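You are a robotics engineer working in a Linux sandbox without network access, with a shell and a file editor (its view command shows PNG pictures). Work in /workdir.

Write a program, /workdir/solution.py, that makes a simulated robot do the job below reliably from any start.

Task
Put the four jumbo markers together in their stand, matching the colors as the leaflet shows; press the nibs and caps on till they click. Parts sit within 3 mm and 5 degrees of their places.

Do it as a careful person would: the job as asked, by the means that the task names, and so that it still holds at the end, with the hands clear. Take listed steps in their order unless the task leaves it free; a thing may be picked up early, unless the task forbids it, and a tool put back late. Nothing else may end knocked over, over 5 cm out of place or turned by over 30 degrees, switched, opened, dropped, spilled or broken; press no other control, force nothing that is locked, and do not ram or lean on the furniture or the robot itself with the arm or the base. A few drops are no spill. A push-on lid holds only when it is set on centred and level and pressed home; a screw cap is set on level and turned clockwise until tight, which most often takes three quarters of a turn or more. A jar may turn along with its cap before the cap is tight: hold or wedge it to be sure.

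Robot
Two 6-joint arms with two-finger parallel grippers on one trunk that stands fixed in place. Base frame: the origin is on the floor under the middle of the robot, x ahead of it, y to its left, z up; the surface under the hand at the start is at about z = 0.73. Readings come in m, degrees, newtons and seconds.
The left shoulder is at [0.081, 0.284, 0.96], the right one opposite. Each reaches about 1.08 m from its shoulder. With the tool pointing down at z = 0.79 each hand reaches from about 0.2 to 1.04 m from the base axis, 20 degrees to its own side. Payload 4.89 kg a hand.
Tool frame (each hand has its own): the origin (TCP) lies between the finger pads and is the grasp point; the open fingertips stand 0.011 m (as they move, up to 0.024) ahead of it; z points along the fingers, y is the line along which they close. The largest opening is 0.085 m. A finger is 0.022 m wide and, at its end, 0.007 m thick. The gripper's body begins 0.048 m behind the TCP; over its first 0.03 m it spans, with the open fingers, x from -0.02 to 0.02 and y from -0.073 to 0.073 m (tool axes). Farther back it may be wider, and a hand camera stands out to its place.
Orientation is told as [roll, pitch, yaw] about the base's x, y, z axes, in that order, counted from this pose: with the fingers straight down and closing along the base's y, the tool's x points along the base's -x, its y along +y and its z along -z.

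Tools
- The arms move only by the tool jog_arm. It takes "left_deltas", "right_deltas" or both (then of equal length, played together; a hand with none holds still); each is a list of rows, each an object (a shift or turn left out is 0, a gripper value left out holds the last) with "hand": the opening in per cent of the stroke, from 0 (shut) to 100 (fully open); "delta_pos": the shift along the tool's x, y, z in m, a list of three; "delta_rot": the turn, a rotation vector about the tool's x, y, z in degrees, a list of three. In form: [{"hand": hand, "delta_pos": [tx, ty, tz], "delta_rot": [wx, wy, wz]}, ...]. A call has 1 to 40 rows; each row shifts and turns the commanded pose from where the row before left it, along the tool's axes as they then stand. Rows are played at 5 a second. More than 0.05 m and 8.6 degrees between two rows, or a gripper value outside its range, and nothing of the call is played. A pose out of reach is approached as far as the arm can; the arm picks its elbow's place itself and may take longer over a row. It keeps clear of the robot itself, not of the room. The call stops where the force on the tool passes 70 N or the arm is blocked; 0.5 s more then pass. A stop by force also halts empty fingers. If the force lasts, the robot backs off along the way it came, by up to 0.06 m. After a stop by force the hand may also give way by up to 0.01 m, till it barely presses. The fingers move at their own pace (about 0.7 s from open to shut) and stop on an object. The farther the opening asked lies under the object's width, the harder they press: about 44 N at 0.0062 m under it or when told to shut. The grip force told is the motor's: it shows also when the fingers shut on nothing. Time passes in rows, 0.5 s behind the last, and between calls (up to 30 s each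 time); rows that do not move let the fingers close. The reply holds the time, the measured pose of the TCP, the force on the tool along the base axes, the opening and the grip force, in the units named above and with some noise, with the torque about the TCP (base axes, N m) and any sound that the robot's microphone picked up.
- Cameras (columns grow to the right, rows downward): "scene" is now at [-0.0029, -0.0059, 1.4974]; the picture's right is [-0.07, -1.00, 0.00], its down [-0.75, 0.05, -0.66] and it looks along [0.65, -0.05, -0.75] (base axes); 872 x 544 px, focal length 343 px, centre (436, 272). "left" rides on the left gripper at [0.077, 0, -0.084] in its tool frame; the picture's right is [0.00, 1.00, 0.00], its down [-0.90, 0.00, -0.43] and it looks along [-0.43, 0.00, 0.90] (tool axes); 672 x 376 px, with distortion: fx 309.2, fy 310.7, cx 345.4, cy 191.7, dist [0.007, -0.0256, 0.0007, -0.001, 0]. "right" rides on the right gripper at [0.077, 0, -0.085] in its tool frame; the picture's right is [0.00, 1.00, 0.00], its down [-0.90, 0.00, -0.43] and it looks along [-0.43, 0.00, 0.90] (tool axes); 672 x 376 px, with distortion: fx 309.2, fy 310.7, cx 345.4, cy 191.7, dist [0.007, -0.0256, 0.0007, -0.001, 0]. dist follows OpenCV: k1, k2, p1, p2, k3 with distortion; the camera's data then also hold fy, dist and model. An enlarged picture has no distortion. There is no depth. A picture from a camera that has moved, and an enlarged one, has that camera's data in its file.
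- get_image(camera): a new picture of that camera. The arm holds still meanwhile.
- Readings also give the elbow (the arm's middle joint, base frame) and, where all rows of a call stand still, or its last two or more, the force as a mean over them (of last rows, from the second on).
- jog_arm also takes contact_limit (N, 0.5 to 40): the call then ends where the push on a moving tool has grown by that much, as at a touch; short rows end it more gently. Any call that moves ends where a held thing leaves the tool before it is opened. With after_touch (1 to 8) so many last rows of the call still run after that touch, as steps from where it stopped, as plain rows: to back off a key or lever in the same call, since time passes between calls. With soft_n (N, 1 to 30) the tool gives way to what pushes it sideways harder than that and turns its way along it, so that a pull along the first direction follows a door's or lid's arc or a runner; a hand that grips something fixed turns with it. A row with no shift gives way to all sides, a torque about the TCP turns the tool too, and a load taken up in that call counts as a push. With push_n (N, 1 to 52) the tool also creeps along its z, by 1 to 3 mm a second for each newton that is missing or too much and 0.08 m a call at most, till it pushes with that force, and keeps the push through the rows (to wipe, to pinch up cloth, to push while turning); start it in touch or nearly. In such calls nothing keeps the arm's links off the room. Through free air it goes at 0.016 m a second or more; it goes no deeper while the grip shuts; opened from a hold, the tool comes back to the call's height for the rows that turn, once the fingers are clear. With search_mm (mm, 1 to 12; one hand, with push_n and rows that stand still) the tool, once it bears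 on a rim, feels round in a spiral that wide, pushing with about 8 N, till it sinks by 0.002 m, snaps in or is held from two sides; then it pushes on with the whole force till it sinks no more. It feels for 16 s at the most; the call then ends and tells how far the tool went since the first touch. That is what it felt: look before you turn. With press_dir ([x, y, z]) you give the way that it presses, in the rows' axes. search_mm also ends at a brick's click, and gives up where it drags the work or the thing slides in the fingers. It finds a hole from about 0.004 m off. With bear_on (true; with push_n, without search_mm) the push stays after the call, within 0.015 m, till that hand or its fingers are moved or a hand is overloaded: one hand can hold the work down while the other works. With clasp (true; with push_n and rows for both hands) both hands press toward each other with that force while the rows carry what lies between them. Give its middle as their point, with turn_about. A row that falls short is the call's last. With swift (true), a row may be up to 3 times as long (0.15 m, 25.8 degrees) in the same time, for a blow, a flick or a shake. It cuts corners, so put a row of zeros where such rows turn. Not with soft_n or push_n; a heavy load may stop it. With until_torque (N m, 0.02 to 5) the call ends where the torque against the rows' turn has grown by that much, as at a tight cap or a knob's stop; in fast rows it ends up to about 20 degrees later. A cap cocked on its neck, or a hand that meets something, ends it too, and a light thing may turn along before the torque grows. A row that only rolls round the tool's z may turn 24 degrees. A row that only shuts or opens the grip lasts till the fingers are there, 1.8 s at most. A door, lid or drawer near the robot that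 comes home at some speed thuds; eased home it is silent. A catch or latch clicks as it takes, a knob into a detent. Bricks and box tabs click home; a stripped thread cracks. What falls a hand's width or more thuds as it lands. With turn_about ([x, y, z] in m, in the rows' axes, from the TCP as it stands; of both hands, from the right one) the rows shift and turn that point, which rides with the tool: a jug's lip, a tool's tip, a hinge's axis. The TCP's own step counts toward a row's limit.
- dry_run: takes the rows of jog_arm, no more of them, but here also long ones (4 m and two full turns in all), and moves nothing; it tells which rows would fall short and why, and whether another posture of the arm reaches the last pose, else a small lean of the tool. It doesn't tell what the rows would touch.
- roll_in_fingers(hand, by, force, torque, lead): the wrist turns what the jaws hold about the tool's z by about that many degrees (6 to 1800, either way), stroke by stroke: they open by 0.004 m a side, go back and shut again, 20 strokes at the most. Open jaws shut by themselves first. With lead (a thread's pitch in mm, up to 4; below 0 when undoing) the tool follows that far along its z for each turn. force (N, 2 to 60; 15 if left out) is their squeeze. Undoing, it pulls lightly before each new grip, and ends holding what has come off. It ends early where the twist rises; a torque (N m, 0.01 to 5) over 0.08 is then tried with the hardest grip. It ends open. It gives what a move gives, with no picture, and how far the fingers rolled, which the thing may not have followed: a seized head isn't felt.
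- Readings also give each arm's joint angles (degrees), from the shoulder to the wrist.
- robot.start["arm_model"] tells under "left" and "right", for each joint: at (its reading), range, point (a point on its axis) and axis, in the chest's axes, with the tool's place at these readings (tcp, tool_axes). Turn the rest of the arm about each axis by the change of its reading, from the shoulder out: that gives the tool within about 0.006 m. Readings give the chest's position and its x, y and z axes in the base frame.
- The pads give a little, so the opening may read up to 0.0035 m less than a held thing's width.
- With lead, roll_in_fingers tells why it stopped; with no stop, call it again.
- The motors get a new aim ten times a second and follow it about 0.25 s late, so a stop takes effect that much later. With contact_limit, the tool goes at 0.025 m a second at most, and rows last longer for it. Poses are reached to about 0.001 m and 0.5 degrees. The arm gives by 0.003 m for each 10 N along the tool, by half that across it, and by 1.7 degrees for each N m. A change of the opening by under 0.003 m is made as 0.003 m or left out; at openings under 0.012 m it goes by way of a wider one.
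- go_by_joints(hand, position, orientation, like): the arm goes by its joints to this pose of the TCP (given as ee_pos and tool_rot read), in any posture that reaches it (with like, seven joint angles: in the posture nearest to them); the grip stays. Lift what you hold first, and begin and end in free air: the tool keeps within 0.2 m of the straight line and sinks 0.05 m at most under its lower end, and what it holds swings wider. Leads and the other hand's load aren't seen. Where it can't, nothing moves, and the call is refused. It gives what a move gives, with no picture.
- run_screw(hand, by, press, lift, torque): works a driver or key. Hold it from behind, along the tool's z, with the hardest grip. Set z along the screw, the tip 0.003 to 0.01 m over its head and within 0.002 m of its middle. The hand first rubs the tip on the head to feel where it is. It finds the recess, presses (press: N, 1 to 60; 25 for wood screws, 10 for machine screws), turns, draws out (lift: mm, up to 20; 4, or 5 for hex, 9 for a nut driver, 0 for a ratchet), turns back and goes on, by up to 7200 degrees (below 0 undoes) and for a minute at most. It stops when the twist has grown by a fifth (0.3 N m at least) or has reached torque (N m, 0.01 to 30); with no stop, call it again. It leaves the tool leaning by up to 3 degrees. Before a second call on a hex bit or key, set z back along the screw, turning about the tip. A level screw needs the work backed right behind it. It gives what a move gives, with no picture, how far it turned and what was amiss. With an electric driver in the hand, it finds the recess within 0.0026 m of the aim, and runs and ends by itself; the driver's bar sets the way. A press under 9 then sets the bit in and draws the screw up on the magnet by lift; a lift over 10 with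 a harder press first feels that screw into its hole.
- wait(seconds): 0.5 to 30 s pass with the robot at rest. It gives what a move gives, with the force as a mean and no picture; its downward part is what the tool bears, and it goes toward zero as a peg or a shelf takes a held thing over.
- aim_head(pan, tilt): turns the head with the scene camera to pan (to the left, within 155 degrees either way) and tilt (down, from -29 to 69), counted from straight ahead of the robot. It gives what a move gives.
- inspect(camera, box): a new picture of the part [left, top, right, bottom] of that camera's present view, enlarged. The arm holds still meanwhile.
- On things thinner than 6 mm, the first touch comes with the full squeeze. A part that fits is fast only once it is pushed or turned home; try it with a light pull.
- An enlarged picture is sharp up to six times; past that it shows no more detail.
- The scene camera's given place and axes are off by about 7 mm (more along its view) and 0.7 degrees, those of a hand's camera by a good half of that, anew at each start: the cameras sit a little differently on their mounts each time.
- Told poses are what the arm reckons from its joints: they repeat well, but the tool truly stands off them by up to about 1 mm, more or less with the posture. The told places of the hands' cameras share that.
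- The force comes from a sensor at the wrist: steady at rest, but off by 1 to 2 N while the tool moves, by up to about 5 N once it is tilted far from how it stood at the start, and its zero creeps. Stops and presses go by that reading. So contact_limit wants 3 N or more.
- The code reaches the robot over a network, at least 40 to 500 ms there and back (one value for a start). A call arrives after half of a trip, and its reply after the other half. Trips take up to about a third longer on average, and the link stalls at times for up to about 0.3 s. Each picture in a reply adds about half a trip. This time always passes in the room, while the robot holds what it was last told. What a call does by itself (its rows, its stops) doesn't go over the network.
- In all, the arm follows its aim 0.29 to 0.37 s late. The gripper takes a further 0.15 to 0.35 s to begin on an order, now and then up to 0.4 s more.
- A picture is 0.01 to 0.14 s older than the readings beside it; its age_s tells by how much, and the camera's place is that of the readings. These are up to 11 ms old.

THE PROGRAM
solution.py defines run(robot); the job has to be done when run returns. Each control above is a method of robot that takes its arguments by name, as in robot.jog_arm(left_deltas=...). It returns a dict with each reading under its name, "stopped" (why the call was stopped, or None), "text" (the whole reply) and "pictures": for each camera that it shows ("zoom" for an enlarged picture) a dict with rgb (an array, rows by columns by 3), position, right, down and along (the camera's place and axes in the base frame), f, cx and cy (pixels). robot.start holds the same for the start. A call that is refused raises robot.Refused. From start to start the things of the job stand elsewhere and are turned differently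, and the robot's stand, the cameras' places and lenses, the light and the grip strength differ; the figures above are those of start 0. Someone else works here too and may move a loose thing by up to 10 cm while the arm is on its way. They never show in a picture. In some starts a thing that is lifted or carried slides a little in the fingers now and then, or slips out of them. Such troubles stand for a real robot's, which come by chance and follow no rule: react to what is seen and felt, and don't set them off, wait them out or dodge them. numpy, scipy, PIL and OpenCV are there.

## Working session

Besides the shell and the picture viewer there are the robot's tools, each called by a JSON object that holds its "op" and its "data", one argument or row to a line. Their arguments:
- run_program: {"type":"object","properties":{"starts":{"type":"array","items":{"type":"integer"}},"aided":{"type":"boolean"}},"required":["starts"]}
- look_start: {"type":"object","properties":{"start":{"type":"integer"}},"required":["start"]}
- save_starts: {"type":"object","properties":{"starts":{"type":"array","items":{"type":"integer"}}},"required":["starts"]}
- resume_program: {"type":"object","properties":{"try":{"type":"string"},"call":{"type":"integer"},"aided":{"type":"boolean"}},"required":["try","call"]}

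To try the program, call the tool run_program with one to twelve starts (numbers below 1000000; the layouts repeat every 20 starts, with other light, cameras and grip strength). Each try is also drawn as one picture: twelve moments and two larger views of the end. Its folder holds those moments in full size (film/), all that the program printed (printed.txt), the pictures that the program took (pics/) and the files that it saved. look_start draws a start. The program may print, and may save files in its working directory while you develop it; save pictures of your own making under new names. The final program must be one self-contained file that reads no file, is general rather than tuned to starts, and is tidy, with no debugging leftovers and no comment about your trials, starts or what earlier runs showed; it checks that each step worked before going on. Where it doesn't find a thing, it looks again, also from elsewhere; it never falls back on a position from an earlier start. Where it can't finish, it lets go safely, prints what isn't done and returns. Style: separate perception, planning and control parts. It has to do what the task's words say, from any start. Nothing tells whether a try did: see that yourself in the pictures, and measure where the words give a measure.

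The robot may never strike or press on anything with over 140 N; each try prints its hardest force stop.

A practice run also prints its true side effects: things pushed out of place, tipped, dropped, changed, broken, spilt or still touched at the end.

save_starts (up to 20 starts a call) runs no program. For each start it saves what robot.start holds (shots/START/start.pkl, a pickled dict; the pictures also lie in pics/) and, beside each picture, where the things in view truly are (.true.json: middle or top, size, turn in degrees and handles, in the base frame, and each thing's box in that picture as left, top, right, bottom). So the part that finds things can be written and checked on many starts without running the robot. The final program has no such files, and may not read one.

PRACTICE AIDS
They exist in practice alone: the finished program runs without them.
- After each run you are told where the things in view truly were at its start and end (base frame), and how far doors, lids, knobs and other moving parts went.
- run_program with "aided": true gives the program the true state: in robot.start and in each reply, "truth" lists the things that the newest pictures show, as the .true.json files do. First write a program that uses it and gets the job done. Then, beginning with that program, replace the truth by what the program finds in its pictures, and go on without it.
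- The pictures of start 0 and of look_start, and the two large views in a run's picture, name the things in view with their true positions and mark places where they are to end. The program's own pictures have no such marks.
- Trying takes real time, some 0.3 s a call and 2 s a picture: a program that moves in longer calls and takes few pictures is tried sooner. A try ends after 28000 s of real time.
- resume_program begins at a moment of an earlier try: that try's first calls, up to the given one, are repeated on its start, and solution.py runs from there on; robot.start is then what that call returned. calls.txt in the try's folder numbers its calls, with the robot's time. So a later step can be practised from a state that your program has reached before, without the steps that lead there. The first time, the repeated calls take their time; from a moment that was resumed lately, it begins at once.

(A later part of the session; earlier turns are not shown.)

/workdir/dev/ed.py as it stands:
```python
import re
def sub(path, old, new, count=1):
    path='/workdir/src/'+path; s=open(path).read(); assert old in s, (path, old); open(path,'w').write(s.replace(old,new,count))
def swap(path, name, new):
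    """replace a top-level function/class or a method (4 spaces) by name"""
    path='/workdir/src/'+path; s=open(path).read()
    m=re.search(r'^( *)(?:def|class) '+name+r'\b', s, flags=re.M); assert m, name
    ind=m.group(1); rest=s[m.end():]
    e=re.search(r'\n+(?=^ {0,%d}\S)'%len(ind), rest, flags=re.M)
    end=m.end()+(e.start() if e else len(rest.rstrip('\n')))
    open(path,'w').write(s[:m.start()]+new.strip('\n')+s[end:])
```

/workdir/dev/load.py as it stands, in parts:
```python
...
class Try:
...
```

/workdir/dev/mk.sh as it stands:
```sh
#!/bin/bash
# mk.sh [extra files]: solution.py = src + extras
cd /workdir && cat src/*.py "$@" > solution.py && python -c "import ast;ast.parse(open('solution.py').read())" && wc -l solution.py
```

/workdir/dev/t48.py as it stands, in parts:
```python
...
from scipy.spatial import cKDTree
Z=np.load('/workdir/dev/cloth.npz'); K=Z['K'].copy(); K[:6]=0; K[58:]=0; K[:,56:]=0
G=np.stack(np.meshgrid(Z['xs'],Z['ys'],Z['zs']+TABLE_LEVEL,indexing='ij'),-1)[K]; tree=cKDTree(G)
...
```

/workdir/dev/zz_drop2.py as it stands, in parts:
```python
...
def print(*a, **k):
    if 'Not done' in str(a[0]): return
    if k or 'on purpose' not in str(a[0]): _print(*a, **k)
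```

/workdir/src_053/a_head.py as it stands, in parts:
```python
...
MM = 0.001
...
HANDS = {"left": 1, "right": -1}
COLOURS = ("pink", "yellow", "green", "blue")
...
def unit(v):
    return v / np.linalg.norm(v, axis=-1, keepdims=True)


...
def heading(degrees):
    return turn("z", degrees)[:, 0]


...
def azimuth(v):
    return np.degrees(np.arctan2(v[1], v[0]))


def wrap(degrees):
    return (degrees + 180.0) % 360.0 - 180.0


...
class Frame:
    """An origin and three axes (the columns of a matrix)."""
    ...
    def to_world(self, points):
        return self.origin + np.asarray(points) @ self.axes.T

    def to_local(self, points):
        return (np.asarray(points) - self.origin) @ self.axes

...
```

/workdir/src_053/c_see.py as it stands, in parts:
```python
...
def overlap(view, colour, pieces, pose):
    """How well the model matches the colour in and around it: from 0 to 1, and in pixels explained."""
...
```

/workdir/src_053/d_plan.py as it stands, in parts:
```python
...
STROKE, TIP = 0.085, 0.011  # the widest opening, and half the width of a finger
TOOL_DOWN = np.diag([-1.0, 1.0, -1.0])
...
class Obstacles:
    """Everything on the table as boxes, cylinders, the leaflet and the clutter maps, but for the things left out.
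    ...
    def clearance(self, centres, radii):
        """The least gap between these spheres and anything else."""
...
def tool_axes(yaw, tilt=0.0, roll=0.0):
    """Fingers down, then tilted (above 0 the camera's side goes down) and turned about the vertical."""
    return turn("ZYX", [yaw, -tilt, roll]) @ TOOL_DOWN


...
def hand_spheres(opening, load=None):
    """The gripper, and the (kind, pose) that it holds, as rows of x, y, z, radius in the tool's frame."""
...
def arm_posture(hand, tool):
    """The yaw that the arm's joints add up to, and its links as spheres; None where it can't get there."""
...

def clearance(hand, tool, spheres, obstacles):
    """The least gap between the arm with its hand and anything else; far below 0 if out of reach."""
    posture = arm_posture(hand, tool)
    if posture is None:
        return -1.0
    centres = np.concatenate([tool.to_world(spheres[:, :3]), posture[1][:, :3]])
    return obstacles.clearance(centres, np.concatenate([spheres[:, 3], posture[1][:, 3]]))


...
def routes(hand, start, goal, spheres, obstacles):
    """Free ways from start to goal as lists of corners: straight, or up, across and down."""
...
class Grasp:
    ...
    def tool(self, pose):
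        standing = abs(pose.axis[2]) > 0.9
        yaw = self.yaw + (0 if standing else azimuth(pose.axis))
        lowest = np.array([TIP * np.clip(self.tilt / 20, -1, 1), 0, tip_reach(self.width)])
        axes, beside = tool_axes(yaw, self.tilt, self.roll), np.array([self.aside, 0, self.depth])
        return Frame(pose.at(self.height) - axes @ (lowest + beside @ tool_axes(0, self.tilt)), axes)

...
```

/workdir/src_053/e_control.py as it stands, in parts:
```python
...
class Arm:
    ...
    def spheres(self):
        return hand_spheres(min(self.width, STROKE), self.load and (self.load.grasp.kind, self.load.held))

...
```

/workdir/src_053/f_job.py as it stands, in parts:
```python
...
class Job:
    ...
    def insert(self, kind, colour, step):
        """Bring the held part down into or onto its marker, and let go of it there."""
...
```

```bash
cd /workdir && grep -n "arm_posture" src/*.py dev/z_debug.py && cat > dev/t49.py <<'EOF'
from load import *
t=Try('/workdir/runs/054_start704'); b=t.board
for c in COLOURS: b.done[c]=4
start=Frame(b.frame.to_world(np.array([203.5,492.8,347.7])*MM),tool_axes(-30,-14.8,0.3))
ob=Obstacles(b); sp=hand_spheres(STROKE)
print('start clearance',clearance('left',start,sp,ob))
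spot=b.frame.to_world([0,0.36,0])
for x in (0.36,0.42):
    g=Frame(np.array([x,spot[1],1.2]),TOOL_DOWN)
    print(x,len(list(routes('left',start,g,sp,ob))))
g=Frame(b.frame.to_world([-0.1,0.0,0.15]),TOOL_DOWN)
print([np.round([b.frame.to_local(c.origin)[2] for c in w],2).tolist() for w in routes('left',start,g,sp,ob)])
EOF
python dev/t49.py
```

```text
src/d_plan.py:187:def arm_posture(hand, tool):
src/d_plan.py:212:    posture = arm_posture(hand, tool)
src/d_plan.py:222:    change, postures = last - first, [arm_posture(hand, tool) for tool in (start, goal)]
start clearance -1.0
0.36 0
0.42 0
[[0.38, 0.38, 0.15]]
```

```bash
cd /workdir && python - <<'EOF'
import sys; sys.path.insert(0,'/workdir/dev')
from ed import *
swap('d_plan.py','arm_posture','''def arm_posture(hand, tool):
    """The yaw that the arm's joints add up to, its links as spheres, and how far it is beyond its reach."""
    side, pointing = HANDS[hand], tool.axes[:, 2]
    base, wrist = np.array([0.06, 0.42 * side, 0.96]), tool.origin - 0.242 * pointing
    radius = np.linalg.norm((wrist - base)[:2])
    yaw = azimuth(wrist - base) + side * np.degrees(np.arcsin(0.134 / max(radius, 0.17)))
    ahead, left = heading(yaw), heading(yaw + 90)
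    link = unit(np.cross(pointing, left))
    knuckle = wrist - 0.1 * link
    forearm = knuckle + 0.134 * side * left
    span, way = np.linalg.norm(forearm - base), unit(forearm - base)
    twist = np.degrees(np.arctan2(-link @ tool.axes[:, 1], -link @ tool.axes[:, 0]))
    beyond = max(0.17 - radius, 0.165 - span, span - 0.805, 0.04 - span * way @ ahead, (abs(twist) - 172) * MM)
    along = (span ** 2 + 0.425 ** 2 - 0.392 ** 2) / (2 * span)
    elbow = base + along * way + np.sqrt(max(0.425 ** 2 - along ** 2, 0)) * np.cross(way, left)
    centres = [wrist, wrist - 0.025 * pointing, knuckle, (knuckle + forearm) / 2, *np.linspace(forearm, elbow, 6)]
    return yaw + twist, np.column_stack([centres, np.full(len(centres), 0.066)]), beyond
''')
swap('d_plan.py','clearance','''def clearance(hand, tool, spheres, obstacles):
    """The least gap between the arm with its hand and anything else; out of reach, the lower the farther out."""
    _, links, beyond = arm_posture(hand, tool)
    if beyond > 0:
        return -beyond - 3 * MM
    centres = np.concatenate([tool.to_world(spheres[:, :3]), links[:, :3]])
    return obstacles.clearance(centres, np.concatenate([spheres[:, 3], links[:, 3]]))
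''') if False else None
sub('d_plan.py','''    """The least gap between the arm with its hand and anything else; far below 0 if out of reach."""
    posture = arm_posture(hand, tool)
    if posture is None:
        return -1.0
    centres = np.concatenate([tool.to_world(spheres[:, :3]), posture[1][:, :3]])
    return obstacles.clearance(centres, np.concatenate([spheres[:, 3], posture[1][:, 3]]))
''','''    """The least gap between the arm with its hand and anything else; a pose out of reach counts as an overlap."""
    _, links, beyond = arm_posture(hand, tool)
    if beyond > 0:
        return -beyond - 3 * MM
    centres = np.concatenate([tool.to_world(spheres[:, :3]), links[:, :3]])
    return obstacles.clearance(centres, np.concatenate([spheres[:, 3], links[:, 3]]))
''')
sub('d_plan.py','''    change, postures = last - first, [arm_posture(hand, tool) for tool in (start, goal)]
    joints = postures[1][0] - postures[0][0] if all(postures) and abs(wrap(change[3])) > 10 else 0.0
''','''    change = last - first
    joints = arm_posture(hand, goal)[0] - arm_posture(hand, start)[0] if abs(wrap(change[3])) > 10 else 0.0
''')
EOF
diff src_053/d_plan.py src/d_plan.py; python dev/t49.py
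```

```text
188c188
<     """The yaw that the arm's joints add up to, and its links as spheres; None where it can't get there."""
---
>     """The yaw that the arm's joints add up to, its links as spheres, and how far it is beyond its reach."""
192,196c192,194
<     if radius < 0.17:
<         return None
<     yaw = azimuth(wrist - base) + side * np.degrees(np.arcsin(0.134 / radius))
<     outward = side * heading(yaw + 90)
<     link = unit(np.cross(pointing, heading(yaw + 90)))
---
>     yaw = azimuth(wrist - base) + side * np.degrees(np.arcsin(0.134 / max(radius, 0.17)))
>     ahead, left = heading(yaw), heading(yaw + 90)
>     link = unit(np.cross(pointing, left))
198,199c196,197
<     forearm = knuckle + 0.134 * outward
<     span = np.linalg.norm(forearm - base)
---
>     forearm = knuckle + 0.134 * side * left
>     span, way = np.linalg.norm(forearm - base), unit(forearm - base)
201,202c199
<     if not 0.165 < span < 0.805 or abs(twist) > 172 or (forearm - base) @ heading(yaw) < 0.04:
<         return None
---
>     beyond = max(0.17 - radius, 0.165 - span, span - 0.805, 0.04 - span * way @ ahead, (abs(twist) - 172) * MM)
204,205c201
<     way = (forearm - base) / span
<     elbow = base + along * way + np.sqrt(0.425 ** 2 - along ** 2) * np.cross(way, heading(yaw + 90))
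---
>     elbow = base + along * way + np.sqrt(max(0.425 ** 2 - along ** 2, 0)) * np.cross(way, left)
207c203
<     return yaw + twist, np.column_stack([centres, np.full(len(centres), 0.066)])
---
>     return yaw + twist, np.column_stack([centres, np.full(len(centres), 0.066)]), beyond
211,216c207,212
<     """The least gap between the arm with its hand and anything else; far below 0 if out of reach."""
<     posture = arm_posture(hand, tool)
<     if posture is None:
<         return -1.0
<     centres = np.concatenate([tool.to_world(spheres[:, :3]), posture[1][:, :3]])
<     return obstacles.clearance(centres, np.concatenate([spheres[:, 3], posture[1][:, 3]]))
---
>     """The least gap between the arm with its hand and anything else; a pose out of reach counts as an overlap."""
>     _, links, beyond = arm_posture(hand, tool)
>     if beyond > 0:
>         return -beyond - 3 * MM
>     centres = np.concatenate([tool.to_world(spheres[:, :3]), links[:, :3]])
>     return obstacles.clearance(centres, np.concatenate([spheres[:, 3], links[:, 3]]))
222,223c218,219
<     change, postures = last - first, [arm_posture(hand, tool) for tool in (start, goal)]
<     joints = postures[1][0] - postures[0][0] if all(postures) and abs(wrap(change[3])) > 10 else 0.0
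---
>     change = last - first
>     joints = arm_posture(hand, goal)[0] - arm_posture(hand, start)[0] if abs(wrap(change[3])) > 10 else 0.0
start clearance -0.014995344220187664
0.36 1
0.42 1
[[0.15], [0.35, 0.15], [0.38, 0.38, 0.15], [0.41, 0.41, 0.15]]
```

```bash
cd /workdir; dev/mk.sh; python dev/lint.py; cat src/b_see.py
```

```text
1946 solution.py
0 long

# ======================================================================================
# Perception
# ======================================================================================

PLAIN, COLOURED, PALE = 0, 1, 2
CIRCLE = np.array([(np.cos(a), np.sin(a), 0) for a in np.linspace(0, 2 * np.pi, 36, endpoint=False)])


def camera_frame(picture):
    u, _, vt = np.linalg.svd(np.column_stack([picture[k] for k in ("right", "down", "along")]))
    return Frame(np.array(picture["position"], float), u @ vt)


class View:
    """An undistorted picture, the frame of its camera, and a mask of the pixels to leave aside."""

    def __init__(self, picture, camera, gains=1.0):
        self.rgb = cv2.GaussianBlur(np.minimum(picture["rgb"] * gains, 255).astype(np.float32), (0, 0), 0.8)
        self.camera = camera
        self.hidden = np.zeros(self.rgb.shape[:2], bool)
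        self.f = picture["f"]
        self.centre = np.array([picture["cx"], picture["cy"]]) - 0.5
        self.size = np.array(self.rgb.shape[1::-1])
        self.tints = {}

    def without(self, solids=(), hulls=()):
        """This view with more left aside: solids as (pieces, pose), and the hulls of sets of points."""
        mask = np.zeros(self.hidden.shape, np.uint8)
        for pieces, pose in solids:
            for _, pixels, _ in silhouettes(self, pieces, pose):
                paint(mask, pixels, 1)
        for points in hulls:
            paint(mask, cv2.convexHull(self.project(points).astype(np.float32))[:, 0], 1)
        view = copy.copy(self)
        view.hidden = self.hidden | (cv2.dilate(mask, np.ones((7, 7))) > 0)
        return view

    def project(self, points):
        local = self.camera.to_local(points)
        return self.centre + self.f * local[..., :2] / np.maximum(local[..., 2:], 0.005)

    def shows(self, points, border=0):
        pixels = self.project(points)
        return np.all((pixels >= border) & (pixels <= self.size - 1 - border), axis=-1)

    def on_level(self, pixels, z):
        """Where the rays through these pixels meet the level z."""
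        flat = (np.asarray(pixels, float) - self.centre) / self.f
        rays = np.concatenate([flat, np.ones_like(flat[..., :1])], axis=-1) @ self.camera.axes.T
        return self.camera.origin + rays * (z - self.camera.origin[2]) / np.minimum(rays[..., 2:], -0.01)

    def scale(self, point):
        """Pixels to the metre at this point."""
        return self.f / max(self.camera.to_local(point)[2], 0.02)

    def tint(self, colour):
        """How clearly each pixel has the colour, from 0 to 1, whatever its brightness."""
        if colour not in self.tints:
            r, g, b = cv2.split(self.rgb)
            lead = {"pink": np.minimum(r - g, r + b - 2 * g), "yellow": g - b - np.abs(r - g),
                    "green": g - np.maximum(r, b), "blue": b - np.maximum(r, g)}[colour]
            self.tints[colour] = np.clip((lead / (self.rgb.max(axis=2) + 10) - 0.1) / 0.35, 0, 1)
        return self.tints[colour]

    def darkness(self):
        return np.clip((45 - self.rgb.max(axis=2)) / 25, 0, 1)


def sample(image, pixels):
    grid = np.asarray(pixels, np.float32).reshape(len(pixels), -1, 2)
    values = cv2.remap(image, grid, None, cv2.INTER_LINEAR, borderMode=cv2.BORDER_REPLICATE)
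    return values.reshape(np.shape(pixels)[:-1] + image.shape[2:])


def silhouettes(view, pieces, pose):
    """Each piece's outline as (is coloured, pixels, points), the farthest piece first."""
    axes, eye = basis(pose.axis), (view.camera.origin - pose.foot) @ pose.axis / MM
    outlines = []
    for coloured, circles in sorted(pieces, key=lambda p: -max(p[1][0][0] - eye, eye - p[1][-1][0])):
        points = pose.foot + np.concatenate([CIRCLE * r + UP * h for h, r in circles]) * MM @ axes.T
        pixels = view.project(points)
        hull = cv2.convexHull(pixels.astype(np.float32), returnPoints=False)[:, 0]
        outlines.append((coloured, pixels[hull], points[hull]))
    return outlines


def paint(canvas, pixels, value):
    cv2.fillConvexPoly(canvas, np.round(np.clip(pixels, -5000, 5000) * 16).astype(np.int32), value, shift=4)


def colour_edges(view, pieces, pose):
    """Points where the model's colour ends, with the picture's normals that lead out of it."""
    labels = np.zeros(view.rgb.shape[:2], np.uint8)
    spacing = max(2.0, 0.8 * MM * view.scale(pose.foot))
    points, normals = [], []
    for coloured, pixels, corners in silhouettes(view, pieces, pose):
        paint(labels, pixels, COLOURED if coloured else PLAIN)
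        sides = np.roll(pixels, -1, axis=0) - pixels
        run = np.concatenate([[0], np.cumsum(np.linalg.norm(sides, axis=1) + 1e-9)])
        place = np.interp(np.arange(0, run[-1], max(spacing, run[-1] / 400)), run, np.arange(len(run)))
        side, share = place.astype(int), (place % 1)[:, None]
        points.append(corners[side] * (1 - share) + np.roll(corners, -1, axis=0)[side] * share)
        normals.append(unit(sides[side][:, ::-1] * (1, -1) + 1e-12))
    points, normals = np.concatenate(points), np.concatenate(normals)
    shown = view.shows(points, border=4)
    points, normals = points[shown], normals[shown]
    pixels = view.project(points)
    inner, outer = (labels[tuple(np.round(pixels + k * normals).astype(int).T[::-1])] for k in (-1.8, 1.8))
    edge = (inner != outer) & ~view.hidden[tuple(np.round(pixels).astype(int).T[::-1])]
    return points[edge], (normals * np.where(inner == COLOURED, 1, -1)[:, None])[edge]


def seek_edges(view, tint, points, normals, reach):
    """How far along each normal the colour really ends (pixels), and whether it clearly does."""
    scale = view.scale(points.mean(axis=0))
    width, span = int(np.clip(0.8 * MM * scale, 2, 5)), int(max(3, reach * scale))
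    steps = np.arange(-span - width, span + width + 1)
    pixels = view.project(points)
    line = sample(tint, pixels[:, None] + steps[:, None] * normals[:, None])
    kernel = np.concatenate([np.ones(width), [0], -np.ones(width)]) / width
    drop = ndimage.correlate1d(line, kernel, axis=1)[:, width:-width]
    steps = steps[width:-width]
    best = np.argmax(drop * (1 - 0.4 * (steps / span) ** 2), axis=1)
    fine = steps[best][:, None] + np.arange(-2.5, 2.6, 0.5)
    colours = sample(view.rgb, pixels[:, None] + fine[..., None] * normals[:, None])
    change = np.square(np.diff(colours, axis=1)).sum(axis=2) ** 2 + 1e-6
    offsets = ((fine[:, 1:] - 0.25) * change).sum(axis=1) / change.sum(axis=1)
    return offsets, drop[np.arange(len(best)), best] > 0.2


@dataclass
class Prior:
    """What is known of a pose beforehand: the spread of a point on its axis, and of its lean."""
    pose: Pose
    spread: tuple  # mm, along the three axes
    lean: tuple  # degrees, toward the three axes
    height: float = 0.0
    axes: np.ndarray = None

    def equations(self, pose):
        """Weighted rows and misfits for a step (shift in mm, turn about the prior's point in degrees)."""
        axes = np.eye(3) if self.axes is None else self.axes
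        rows = np.zeros((6, 6))
        rows[:3, :3] = axes.T
        rows[3:, 3:] = np.cross(pose.axis, axes.T)
        misfit = np.concatenate([(self.pose.at(self.height) - pose.at(self.height)) @ axes / MM,
                                 np.degrees((self.pose.axis - pose.axis) @ axes)])
        weights = 1 / np.array(self.spread + self.lean, float)
        return rows * weights[:, None], misfit * weights


def fit(views, colour, pieces, prior, reach=4 * MM, shaded=False):
    """Fit a model to the edges of its colour; gives the pose and the share of edges confirmed."""
    pose, share = prior.pose, 0.0
    tints = [np.maximum(v.tint(colour), v.darkness()) if shaded else v.tint(colour) for v in views]
    for span in np.repeat(np.geomspace(reach, 0.8 * MM, 4), 2):
        pivot = pose.at(prior.height)
        rows, misfits, slack, expected = [], [], [], 0
        for view, tint in zip(views, tints):
            points, normals = colour_edges(view, pieces, pose)
            expected += len(points)
            if len(points) < 6:
                continue
            offsets, clear = seek_edges(view, tint, points, normals, span)
            local = view.camera.to_local(points)
            slope = np.column_stack([normals, -(normals * local[:, :2]).sum(axis=1) / local[:, 2]])
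            slope = slope @ view.camera.axes.T
            pixel = local[:, 2] / view.f / MM
            swing = np.radians(np.cross((points - pivot) / MM, slope))
            rows.append(np.column_stack([slope, swing, pixel])[clear])
            misfits.append((offsets * pixel)[clear])
            slack.append(np.maximum(0.5, 1.2 * pixel)[clear])
        if sum(map(len, rows)) < 6:
            return pose, 0.0
        rows, misfits, slack = np.concatenate(rows), np.concatenate(misfits), np.concatenate(slack)
        step = robust_step(rows, misfits, np.maximum(slack, span / MM / 3) / 2, *prior.equations(pose))
        axis = Rotation.from_rotvec(step[3:6], degrees=True).apply(pose.axis)
        pose = Pose(pivot + step[:3] * MM - prior.height * axis, axis)
        share = np.sum(np.abs(misfits - rows @ step) < slack) / expected
    return pose, share


def robust_step(rows, misfits, spread, prior_rows, prior_misfits):
    """Least squares that ignores strays; the last unknown is a blur that widens every outline."""
    known = np.zeros((7, 7))
    known[:6, :6] = prior_rows.T @ prior_rows + 1e-3 * np.eye(6)
    known[6, 6] = 1 / 0.3 ** 2
    pull = np.append(prior_rows.T @ prior_misfits, 0)
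    step = np.zeros(7)
    for _ in range(4):
        weights = min(1, 30 / len(rows)) / (spread ** 2 + (misfits - rows @ step) ** 2)
        step = np.linalg.solve(known + rows.T * weights @ rows, pull + rows.T * weights @ misfits)
    return step


def level_grid(low, high, z, cell):
    x, y = np.meshgrid(*(np.arange(a, b, cell) for a, b in zip(low, high)), indexing="ij")
    return np.dstack([x, y, np.full_like(x, z)])


def white_balance(view, stand):
    """The gains for red, green and blue that take the colour cast out of this view, going by the mat."""
    points = stand.to_world(level_grid((MAT[0] + 0.02, -0.3), (STAND[0] - 0.02, 0.3), MAT_LEVEL, 5 * MM))
    colours = sample(view.rgb, view.project(points[view.shows(points)])) + 1
    return MAT_COLOUR / np.median(colours / colours[:, 1:2], axis=0)


def find_rings(view, z, around=(0.6, 0.0), reach=0.5):
    """Rows of four patches that may be the stand's rings, as their middles by colour; the likeliest first."""
    cell = 2 * MM
    grid = level_grid(np.subtract(around, reach), np.add(around, reach), z, cell)
    radius = np.hypot(*np.mgrid[-13:14, -13:14]) * cell
    ring = (radius > HOLE_RADIUS + MM) & (radius < RING_RADIUS - MM)
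    halo = (radius > RING_RADIUS + 2 * MM) & (radius < RING_RADIUS + 7 * MM)
    kernel = (ring / ring.sum() - halo / halo.sum()).astype(np.float32)
    pixels, shown, peaks = view.project(grid), view.shows(grid), []
    for colour in COLOURS:
        score = cv2.filter2D(sample(view.tint(colour), pixels) * shown, -1, kernel)
        tops = (score == cv2.dilate(score, np.ones((11, 11)))) & (score > 0.1)
        peaks.append(sorted(zip(score[tops], grid[tops]), key=lambda peak: -peak[0])[:6])
    for four in sorted(itertools.product(*peaks), key=lambda four: -sum(score for score, _ in four)):
        rings = dict(zip(COLOURS, (point for _, point in four)))
        stand, slots = stand_from_rings(rings)
        if all(np.linalg.norm(stand.to_world([0, slots[c], 0]) - rings[c]) < 6 * MM for c in COLOURS):
            yield rings


def stand_from_rings(rings):
    """The stand's frame (y along the row, to the left) and each colour's place along it."""
    order = sorted(COLOURS, key=lambda colour: rings[colour][1])
    stand = Frame(np.mean(list(rings.values()), axis=0), turn("z", azimuth(rings[order[3]] - rings[order[0]]) - 90))
    return stand, {colour: (k - 1.5) * PITCH for k, colour in enumerate(order)}


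def ring_outlines(view, stand):
    """The pixels on the outer edge of each ring in this view, by colour."""
    outlines = {}
    for colour, middle in next(find_rings(view, stand.origin[2], stand.origin[:2], 0.16), {}).items():
        pose, share = fit([view], colour, RING, Prior(Pose(middle, UP), (5, 5, 10), (1, 1, 1)))
        if share > 0.6:
            points, normals = colour_edges(view, RING, pose)
            offsets, clear = seek_edges(view, view.tint(colour), points, normals, MM)
            outlines[colour] = (view.project(points) + offsets[:, None] * normals)[clear]
    return outlines


def calibrate(sightings, mount, stand, slots):
    """A hand camera's mount and the stand's frame, from (tool, view, ring outlines) on several sides."""
    def unpack(x):
        error = Frame(x[:3] * MM, Rotation.from_rotvec(x[3:6], degrees=True).as_matrix())
        return mount.then(error), Frame(stand.origin + x[6:9] * MM, turn("z", x[9]) @ stand.axes)

    def misfits(x):
        camera, guess = unpack(x)
        parts = [x[:3] / 3, x[3:6] / 0.4]
        for tool, view, outlines in sightings:
            view.camera = tool.then(camera)
            for colour, pixels in outlines.items():
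                middle = guess.to_world([0, slots[colour], RING_HEIGHT])
                spokes = view.on_level(pixels, middle[2]) - middle
                parts.append((np.linalg.norm(spokes, axis=1) - RING_RADIUS) / MM - x[10])
        return np.concatenate(parts)

    rough = least_squares(misfits, np.zeros(11))
    result = least_squares(misfits, rough.x, loss="soft_l1", f_scale=0.4)
    return *unpack(result.x), np.median(np.abs(result.fun)) * MM
```

```bash
cd /workdir && cat src/c_see.py
```

```text
CELL, WALL, HEAP = 0.01, 0.9, 0.12  # the clutter map's cell; how high a wall and a heap of cloth may be
FLAT, LEANING = 0.7, 8  # how far (mm, degrees) a part may be off its floor
FLAT_FIT = 0.75  # a part that fits worse than this may lean on something
MAP_LOW, MAP_HIGH = np.array([-0.18, -0.9]), np.array([0.6, 0.9])
MAP_CORNER = np.array([*MAP_LOW, TABLE_LEVEL])


@dataclass
class Sighting:
    name: str
    colour: str
    pose: Pose
    share: float  # of its edges that the pictures confirm


def overlap(view, colour, pieces, pose):
    """How well the model matches the colour in and around it: from 0 to 1, and in pixels explained."""
    outlines = silhouettes(view, pieces, pose)
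    corners = np.concatenate([pixels for _, pixels, _ in outlines])
    halo = int(4 * MM * view.scale(pose.foot)) + 1
    low = np.clip(corners.min(axis=0) - halo, 0, view.size).astype(int)
    high = np.clip(corners.max(axis=0) + halo + 1, 0, view.size).astype(int)
    window = np.s_[low[1]:high[1], low[0]:high[0]]
    tint, shown = view.tint(colour)[window], ~view.hidden[window]
    if tint.size == 0:
        return 0.0, 0.0
    labels = np.zeros(tint.shape, np.uint8)
    for coloured, pixels, _ in outlines:
        paint(labels, pixels - low, COLOURED if coloured else PALE)
    inside, pale = (labels == COLOURED) & shown, labels == PALE
    tint = np.where(pale, np.maximum(2 * tint - 1, 0) * min(1, inside.sum() / (pale.sum() + 1)), tint)
    around = (cv2.dilate(labels, np.ones((2 * halo + 1,) * 2)) > 0) & shown & ~inside
    right, wrong = tint[inside].sum(), (1 - tint[inside]).sum() + tint[around].sum()
    return right / (right + wrong + 1), right - wrong / 2


def resting_poses(view, kind, pixel, patches, board):
    """Poses at rest (in a rack, lying or on end) that put a coloured end of the part at this pixel."""
    azimuths = np.arange(0, 360, 6 if kind.racked else 12)
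    if kind.racked:
        head, *others = view.on_level([pixel, *patches], board.level(MAT_LEVEL) + kind.length - 0.006)
        hole = board.nearest_hole(head)
        if np.linalg.norm((hole - head)[:2]) < 0.015:
            yield Pose(hole, UP)
        azimuths = [*azimuths, *(azimuth(sign * (other - head)) for other in others for sign in (1, -1))]
    for _, circles in (kind.pieces[0], kind.pieces[-1]) if kind.racked else kind.pieces[:1]:
        height = (circles[0][0] + circles[-1][0]) / 2 * MM
        ways = [(heading(a), kind.radius) for a in azimuths] + [(UP, height), (-UP, kind.length - height)]
        for (axis, over), level in itertools.product(ways, (STAND[4], RACK_LEVEL, MAT_LEVEL, TABLE_LEVEL)):
            pose = Pose(view.on_level(pixel, board.level(level) + over) - height * axis, axis)
            floors = [board.floor(pose.at(kind.length / 2), margin) for margin in (-4 * MM, 6 * MM)]
            if level in (floors[0], min(floors[1], MAT_LEVEL)):
                yield pose


def shown_pieces(kind, pose, board):
    """A part's pieces, less what a rack hides of them."""
    if board.in_rack(pose):
        return clip_pieces(kind.pieces, 0, (RACK_LEVEL - MAT_LEVEL) / MM + 0.5, np.inf)
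    return kind.pieces


def fits_from(view, guess, board):
    """The fit that starts from a guess and, for a long part that fits poorly lying flat, a leaning one."""
    flat = refine([view], guess, board)
    if not (KINDS[guess.name].racked and abs(guess.pose.axis[2]) < 0.1 and 0.4 < flat.share < FLAT_FIT):
        return [flat]
    leaning = refine([view], guess, board, LEANING)
    return [flat, leaning] if leaning.share > FLAT_FIT else [flat]


def find_parts(view, colour, board):
    """The loose parts of this colour in the view, the clearest first."""
    guesses, patches = [], colour_patches(view, colour, board)
    for pixel, name in itertools.product(patches, board.still_loose(colour)):
        kind = KINDS[name]
        for pose in likeliest(view, colour, kind, list(resting_poses(view, kind, pixel, patches, board)), board):
            pieces, racked = shown_pieces(kind, pose, board), board.in_rack(pose)
            for guess in fits_from(view, Sighting(name, colour, pose, 0), board):
                match, area = overlap(view, colour, pieces, guess.pose)
                if match + racked / 4 > 0.5 and guess.share > 0.5 and board.has_room(kind, guess.pose):
                    guesses.append((area * guess.share * (1 + racked), guess))
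    found = []
    for _, guess in sorted(guesses, key=lambda item: -item[0]):
        if not any(guess.name == other.name or clash(view, guess, other) for other in found):
            found.append(guess)
    return found


def likeliest(view, colour, kind, poses, board):
    """The few of these poses that are worth a fit: the one that explains most, then good matches unlike it."""
    scores = [overlap(view, colour, shown_pieces(kind, pose, board), pose) for pose in poses]
    racked = np.array([board.in_rack(pose) for pose in poses])
    matches, areas = np.reshape(scores, (-1, 2)).T
    matches, chosen, least = matches + racked / 4, [], 0.35
    for index in [*np.argsort(areas * (1 + racked))[-1:], *np.argsort(-matches)]:
        pose = poses[index]
        new = all(pose.axis @ other.axis < 0.5 or abs(pose.foot[2] - other.foot[2]) > 0.01 for other in chosen)
        if len(chosen) < 3 and matches[index] > least and new and board.has_room(kind, pose):
            chosen.append(pose)
            least = max(least, 0.7 * matches[index])
    return chosen


def colour_patches(view, colour, board):
    """The middle pixels of the patches of a colour that may belong to a part."""
    scale = view.scale(view.on_level(view.size / 2, board.level(MAT_LEVEL)))
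    glint, pixels = np.ones((2 * int(2.5 * MM * scale) + 1,) * 2), []
    for least in (0.5, 0.85):  # a core's body is faintly tinted, and may join its two ends
        mask = ((view.tint(colour) > least) & ~view.hidden).astype(np.uint8)
        mask = cv2.morphologyEx(cv2.morphologyEx(mask, cv2.MORPH_OPEN, np.ones((3, 3))), cv2.MORPH_CLOSE, glint)
        _, _, stats, middles = cv2.connectedComponentsWithStats(mask)
        for pixel, count in zip(middles[1:], stats[1:, cv2.CC_STAT_AREA]):
            point = view.on_level(pixel, board.level(MAT_LEVEL))
            new = all(np.linalg.norm(pixel - other) > 0.012 * scale for other in pixels)
            if new and 40 < count / (view.scale(point) * MM) ** 2 < 3000 and not board.is_cluttered(point):
                pixels.append(pixel)
    return pixels


def in_full_view(view, part):
    spine = part.pose.at(np.linspace(0, KINDS[part.name].length, 5)[:, None])
    if not view.shows(spine, border=KINDS[part.name].radius * view.scale(spine[2])).all():
        return False
    return not view.hidden[tuple(view.project(spine).astype(int).T[::-1])].any()


def clash(view, a, b):
    """Whether two sightings explain the same patch of the picture."""
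    def spine(sighting):
        return view.project(sighting.pose.at(np.linspace(0.1, 0.9, 12)[:, None] * KINDS[sighting.name].length))
    gap = np.linalg.norm(spine(a)[:, None] - spine(b), axis=2).min()
    return gap < 7 * MM * view.scale(a.pose.foot)


def hollowness(view, colour, pose):
    """From 0 for a cap's flat top to 1 for its mouth, which is darker than the rim beyond it; None if unseen."""
    spokes, toward = CIRCLE @ basis(pose.axis).T, unit(view.camera.origin - pose.foot)
    radii = np.arange(0, 10.6, 0.5)
    pixels = view.project(pose.foot + spokes[spokes @ toward < 0.15, None] * radii[:, None] * MM)
    light = np.log(sample(view.rgb, pixels).max(axis=2) + 4)
    tint = sample(np.maximum(view.tint(colour), view.darkness()) * ~view.hidden, pixels)
    inside, rim = radii < 6.2, (radii > 6.8) & (tint > 0.7 * np.minimum(tint[:, :1], 0.8))
    usable = (tint[:, inside].min(axis=1) > 0.15) & rim.any(axis=1)
    if toward @ pose.axis > -0.35 or usable.mean() < 0.5:
        return None
    rise = np.where(rim, light, 0).max(axis=1) - light[:, inside].min(axis=1)
    return np.clip(np.median(rise[usable]) / 0.25, 0, 1)


def refine(views, part, board, level=FLAT):
    """The sighting as these views have it; `level` is how far it may be off its floor."""
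    kind = KINDS[part.name]
    lean = (level,) * 3 if abs(part.pose.axis[2]) > 0.95 else (15, 15, level)
    prior = Prior(part.pose, (6, 6, level), lean, kind.grip)
    pose, share = fit(views, part.colour, shown_pieces(kind, part.pose, board), prior, (3.5 + level) * MM)
    return Sighting(part.name, part.colour, pose, share)


def leanings(pose, length):
    """Poses near a lying one, with either end raised as if it leant on something."""
    for low in (pose, pose.flipped(length)):
        for aside, rise in itertools.product(range(-18, 19, 6), range(8, 49, 8)):
            leaning = Pose(low.foot, sight_line(azimuth(low.axis) + aside, rise))
            yield from (leaning, leaning.flipped(length))


def orient(views, sightings, board):
    """The best joint fit to several views, from these sightings of one part and their reverses."""
    name, colour = sightings[0].name, sightings[0].colour
    kind = KINDS[name]
    sleeve = NECK[0] if name == "nib" else kind.length

    def match(pose):
        return np.mean([overlap(view, colour, kind.pieces, pose)[0] for view in views])

    def scored(pose, level, penalty):
        guess = refine(views, Sighting(name, colour, pose, 0), board, level)
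        score = guess.share + match(guess.pose) - penalty
        if name == "core":  # its two ends are alike
            score += guess.pose.axis[2] / 20
        if name == "cap":
            ends = [hollowness(view, colour, guess.pose) for view in views]
            score += max([end for end in ends if end is not None], default=0.5) / 2
        return score, guess

    poses = [pose for part in sightings for pose in (part.pose, part.pose.flipped(sleeve))]
    fits = [scored(pose, FLAT, 0) for pose in poses]
    if max(guess.share for _, guess in fits) < FLAT_FIT:
        poses += sorted(leanings(poses[0], kind.length), key=match)[-6:]
        fits += [scored(pose, LEANING, 0.25) for pose in poses]
    return max(fits, key=lambda item: item[0])[1]


def pose_in_hand(view, tool, colour, kind, held):
    """Where a held part is in the tool's frame: it may have slid or turned between the pads."""
    def edge_count(pose):
        return len(colour_edges(view, kind.pieces, pose)[0]) + 1

    def attempt(pose, across, lean, reach):
        axes = tool.axes @ np.column_stack([np.cross([0, 1, 0], pose.axis), [0, 1, 0], pose.axis])
        prior = Prior(pose.moved_by(tool), (across, 0.5, 4), (lean, 0.7, lean), kind.grip, axes)
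        pose, share = fit([view], colour, kind.pieces, prior, reach, shaded=True)
        return pose, share * min(1, 1.2 * edge_count(pose) / edge_count(held.moved_by(tool)))

    best = attempt(held, 0.8, 2, 3 * MM)
    for swing, across, along in itertools.product((0, 12, -12, 25, -25), (0, 6, -6), (0, -6, 6, -12)):
        if best[1] > 0.7:
            break
        axis = turn("y", swing) @ held.axis
        point = held.at(kind.grip + along * MM) + across * MM * np.cross([0, 1, 0], held.axis)
        other = attempt(Pose(point - kind.grip * axis, axis), 4, 8, 5 * MM)
        best = other if other[1] > best[1] + 0.15 else best
    return best[0].moved_by(tool.inverse()), best[1]


def marker_pose(views, colour, steps_done, expected):
    """Where a marker stands, from the parts that it has so far."""
    prior = Prior(expected, (2, 2, 1.5), (1.5,) * 3, marker_top(steps_done) / 2)
    return fit(views, colour, marker_pieces(steps_done), prior, shaded=True)


def seating(views, colour, name, expected):
    """The marker's pose and how far its topmost part stands proud of its seat; None if that isn't there."""
    kind, step = KINDS[name], STEPS.index(name)
    joint = joint_height(kind)
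    upper = clip_pieces(kind.pieces, kind.seat / MM, joint, np.inf)
    lower = RING + clip_pieces(marker_pieces(step), 0, 0, joint)
    above = [(clip_pieces(marker_pieces(step + 1), 0, joint - 1, joint + 12), expected)]
    prior = Prior(expected, (1.5, 1.5, 0.7), (1.5,) * 3)
    marker, _ = fit([view.without(above) for view in views], colour, lower, prior)
    views = [view.without([(clip_pieces(marker_pieces(step + 1), 0, joint - 3, joint + 3), marker)]) for view in views]
    best, best_share = None, 0.5
    for guess in (0, 5 * MM, 10 * MM, 16 * MM):
        prior = Prior(Pose(marker.at(guess), marker.axis), (0.6, 0.6, 5), (1.5,) * 3, joint * MM)
        pose, share = fit(views, colour, upper, prior, 3 * MM)
        if share > best_share:
            best, best_share = pose, share + 0.05
    return marker, None if best is None else (best.foot - marker.foot) @ marker.axis


def yellowness(rgb):
    """Tells yellow cloth from wood, which is redder, in any brightness."""
    r, g, b = cv2.split(rgb + 4)
    return np.log(g / b) - 1.5 * np.log(r / g)


def clutter_map(view, stand):
    """On a grid over the table: how high the pale things around the board rise, and where cloth lies."""
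    def beyond_mat(points):
        x, y = points[..., 0], points[..., 1]
        return np.max([MAT[0] - x, x - MAT[1], MAT[2] - y, y - MAT[3]], axis=0)

    grid = level_grid(MAP_LOW, MAP_HIGH, TABLE_LEVEL, CELL)
    pixels, x = view.project(stand.to_world(grid)), grid[..., 0]
    r, _, b = cv2.split(sample(view.rgb, pixels) + 4)
    warmth, yellow = np.log(r / b), yellowness(sample(view.rgb, pixels))
    raised = stand.to_local(view.on_level(pixels, stand.origin[2] + MAT_LEVEL))
    beyond = np.minimum(beyond_mat(grid), beyond_mat(raised))
    rim = (beyond > 0.02) & (beyond < 0.045) & (x < 0)
    wood, mat = np.median(warmth[rim]), np.median(warmth[beyond < -0.03])
    cloth = solid_patches((yellow > np.median(yellow[rim]) + 0.25) & (warmth > wood) & (beyond > 0.008), 3, 0.008)
    glare = np.interp(r, (225, 255), (0.35, 0.6))  # wood loses its colour where it is overlit
    pale = (warmth < np.maximum(wood - glare * (wood - mat), mat + 0.15)) & (beyond > 0.008)
    walls = ndimage.binary_opening((pale | ~view.shows(stand.to_world(grid))).mean(axis=0) > 0.85, np.ones(3))
    heights = (solid_patches(pale & (x > MAT[1]), 7, 0.004) | walls) * WALL
    for row in range(1, len(heights)):  # a card leans back from its foot; a wall runs on from the front
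        heights[row] = np.minimum(heights[row], heights[row - 1] + np.where(heights[row - 1], 2, 0.5) * CELL)
    return heights, cloth


def may_be_cloth(view, points):
    """Which of these points a colour-balanced view doesn't show to be free of cloth."""
    cloth = np.uint8((yellowness(view.rgb) > 0.3) | (view.darkness() > 0.4))
    cloth = ndimage.binary_fill_holes(cv2.morphologyEx(cloth, cv2.MORPH_CLOSE, np.ones((9, 9)))) | view.hidden
    return ~view.shows(points) | (sample(np.uint8(cloth), view.project(points)) > 0)


def leaflet_foot(views, stand):
    """The two ends of the line along which the leaflet stands on the table; None if that doesn't show."""
    grid = level_grid((MAT[1] + 6 * MM, -0.4), (MAT[1] + 0.17, 0.4), TABLE_LEVEL, MM)
    points, edge = stand.to_world(grid), np.zeros(grid.shape[:2], bool)
    for view in views:
        pixels = view.project(points)
        r, _, b = cv2.split(sample(view.rgb, pixels) + 4)
        paling = -ndimage.gaussian_filter(np.log(r / b), (1.5, 2), order=(1, 0))  # from wood to paper
        shown = ndimage.binary_erosion(view.shows(points) & (sample(np.uint8(view.hidden), pixels) == 0), iterations=4)
        edge |= shown & (paling > 0.03) & (paling == ndimage.maximum_filter1d(paling, 7, axis=0))
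    x, y, _ = grid[edge].T
    best = np.zeros(len(x), bool)
    for slope in np.arange(-0.3, 0.3, 0.004) if edge.any() else ():
        offsets = np.round((x - slope * y) / MM).astype(int)
        near = np.abs(offsets - np.convolve(np.bincount(offsets), np.ones(3), "same").argmax()) <= 2
        best = near if near.sum() > best.sum() else best
    if best.sum() < 200:
        return None
    best = max((best & (y >= start) & (y < start + LEAFLET_WIDTH) for start in y[best]), key=np.sum)
    ends = np.percentile(y[best], (1, 99))
    ends += np.clip(LEAFLET_WIDTH - np.ptp(ends) - 5 * MM, 5 * MM, 20 * MM) * np.array([-1, 1])  # an end may be hidden
    return stand.to_world([(np.polyval(np.polyfit(y[best], x[best], 1), end), end, TABLE_LEVEL) for end in ends])


def solid_patches(mask, width, area):
    """The mask's large patches, with their holes filled and without what is under `width` cells wide."""
    mask = cv2.morphologyEx(mask.astype(np.uint8), cv2.MORPH_CLOSE, np.ones((3, 3)))
    mask = cv2.morphologyEx(ndimage.binary_fill_holes(mask).astype(np.uint8), cv2.MORPH_OPEN, np.ones((width,) * 2))
    patches, _ = ndimage.label(mask)
    return (patches > 0) & (np.bincount(patches.ravel())[patches] * CELL ** 2 > area)
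```

{"op": "run_program", "data": {
  "starts": [464]
}}

```text
start 464: the program ran to its end; ended at 1027 s after 732 calls; force stops 0; side effects: none; picture: runs/055_start464/film.png
truly, at the start (base frame, m): pink jumbo barrel middle [0.685, 0.228, 0.789], turned -90.0 degrees; pink ink core middle [0.685, -0.374, 0.791], turned -90.0 degrees; yellow jumbo barrel middle [0.685, 0.116, 0.789], turned -90.0 degrees; yellow ink core middle [0.685, -0.206, 0.791], turned -90.0 degrees; green jumbo barrel middle [0.685, 0.284, 0.789], turned -90.0 degrees; green ink core middle [0.685, -0.318, 0.791], turned -90.0 degrees; blue jumbo barrel middle [0.685, 0.172, 0.789], turned -90.0 degrees; blue ink core middle [0.685, -0.262, 0.791], turned -90.0 degrees; pink jumbo nib middle [0.605, 0.227, 0.757], turned -84.0 degrees; pink jumbo cap middle [0.502, -0.106, 0.757], turned -3.0 degrees; yellow jumbo nib middle [0.48, -0.013, 0.757], turned 114.0 degrees; yellow jumbo cap middle [0.527, -0.465, 0.74], turned 88.0 degrees; green jumbo nib middle [0.489, 0.146, 0.757], turned -175.0 degrees; green jumbo cap middle [0.555, -0.455, 0.74], turned 5.0 degrees; blue jumbo nib middle [0.56, 0.148, 0.757], turned 154.0 degrees; blue jumbo cap middle [0.625, -0.377, 0.757], turned 108.0 degrees
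truly, at the end (base frame, m): pink jumbo barrel middle [0.615, 0.038, 0.794], turned -90.0 degrees; yellow jumbo barrel middle [0.615, -0.018, 0.794], turned -91.0 degrees; yellow ink core middle [0.615, -0.018, 0.804], turned -92.0 degrees; green jumbo barrel middle [0.614, -0.073, 0.794], turned -91.0 degrees; blue jumbo barrel middle [0.614, -0.13, 0.794], turned -90.0 degrees; blue ink core middle [0.615, -0.129, 0.804], turned -101.0 degrees; pink jumbo nib middle [0.615, 0.038, 0.854], turned 171.0 degrees; pink jumbo cap middle [0.615, 0.038, 0.871], turned 161.0 degrees; yellow jumbo nib middle [0.615, -0.018, 0.854], turned -171.0 degrees; yellow jumbo cap middle [0.615, -0.018, 0.871], turned -73.0 degrees; green jumbo nib middle [0.614, -0.073, 0.854], turned -172.0 degrees; green jumbo cap middle [0.614, -0.073, 0.871], turned -156.0 degrees; blue jumbo nib middle [0.614, -0.13, 0.854], turned -170.0 degrees; blue jumbo cap middle [0.614, -0.13, 0.871], turned -171.0 degrees
All four markers are put together.
```

```bash
cd /workdir && cat src/*.py | cmp - solution.py && echo "solution.py = plain build" && md5sum solution.py && rm -rf src_055 && cp -r src src_055; cat runs/055_start464/printed.txt; ls runs | tail -3
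```

```text
solution.py = plain build
fe51c67f107ab07c53d70a4e9877d56f  solution.py
All four markers are put together.
054_start718
054_start719
055_start464
```

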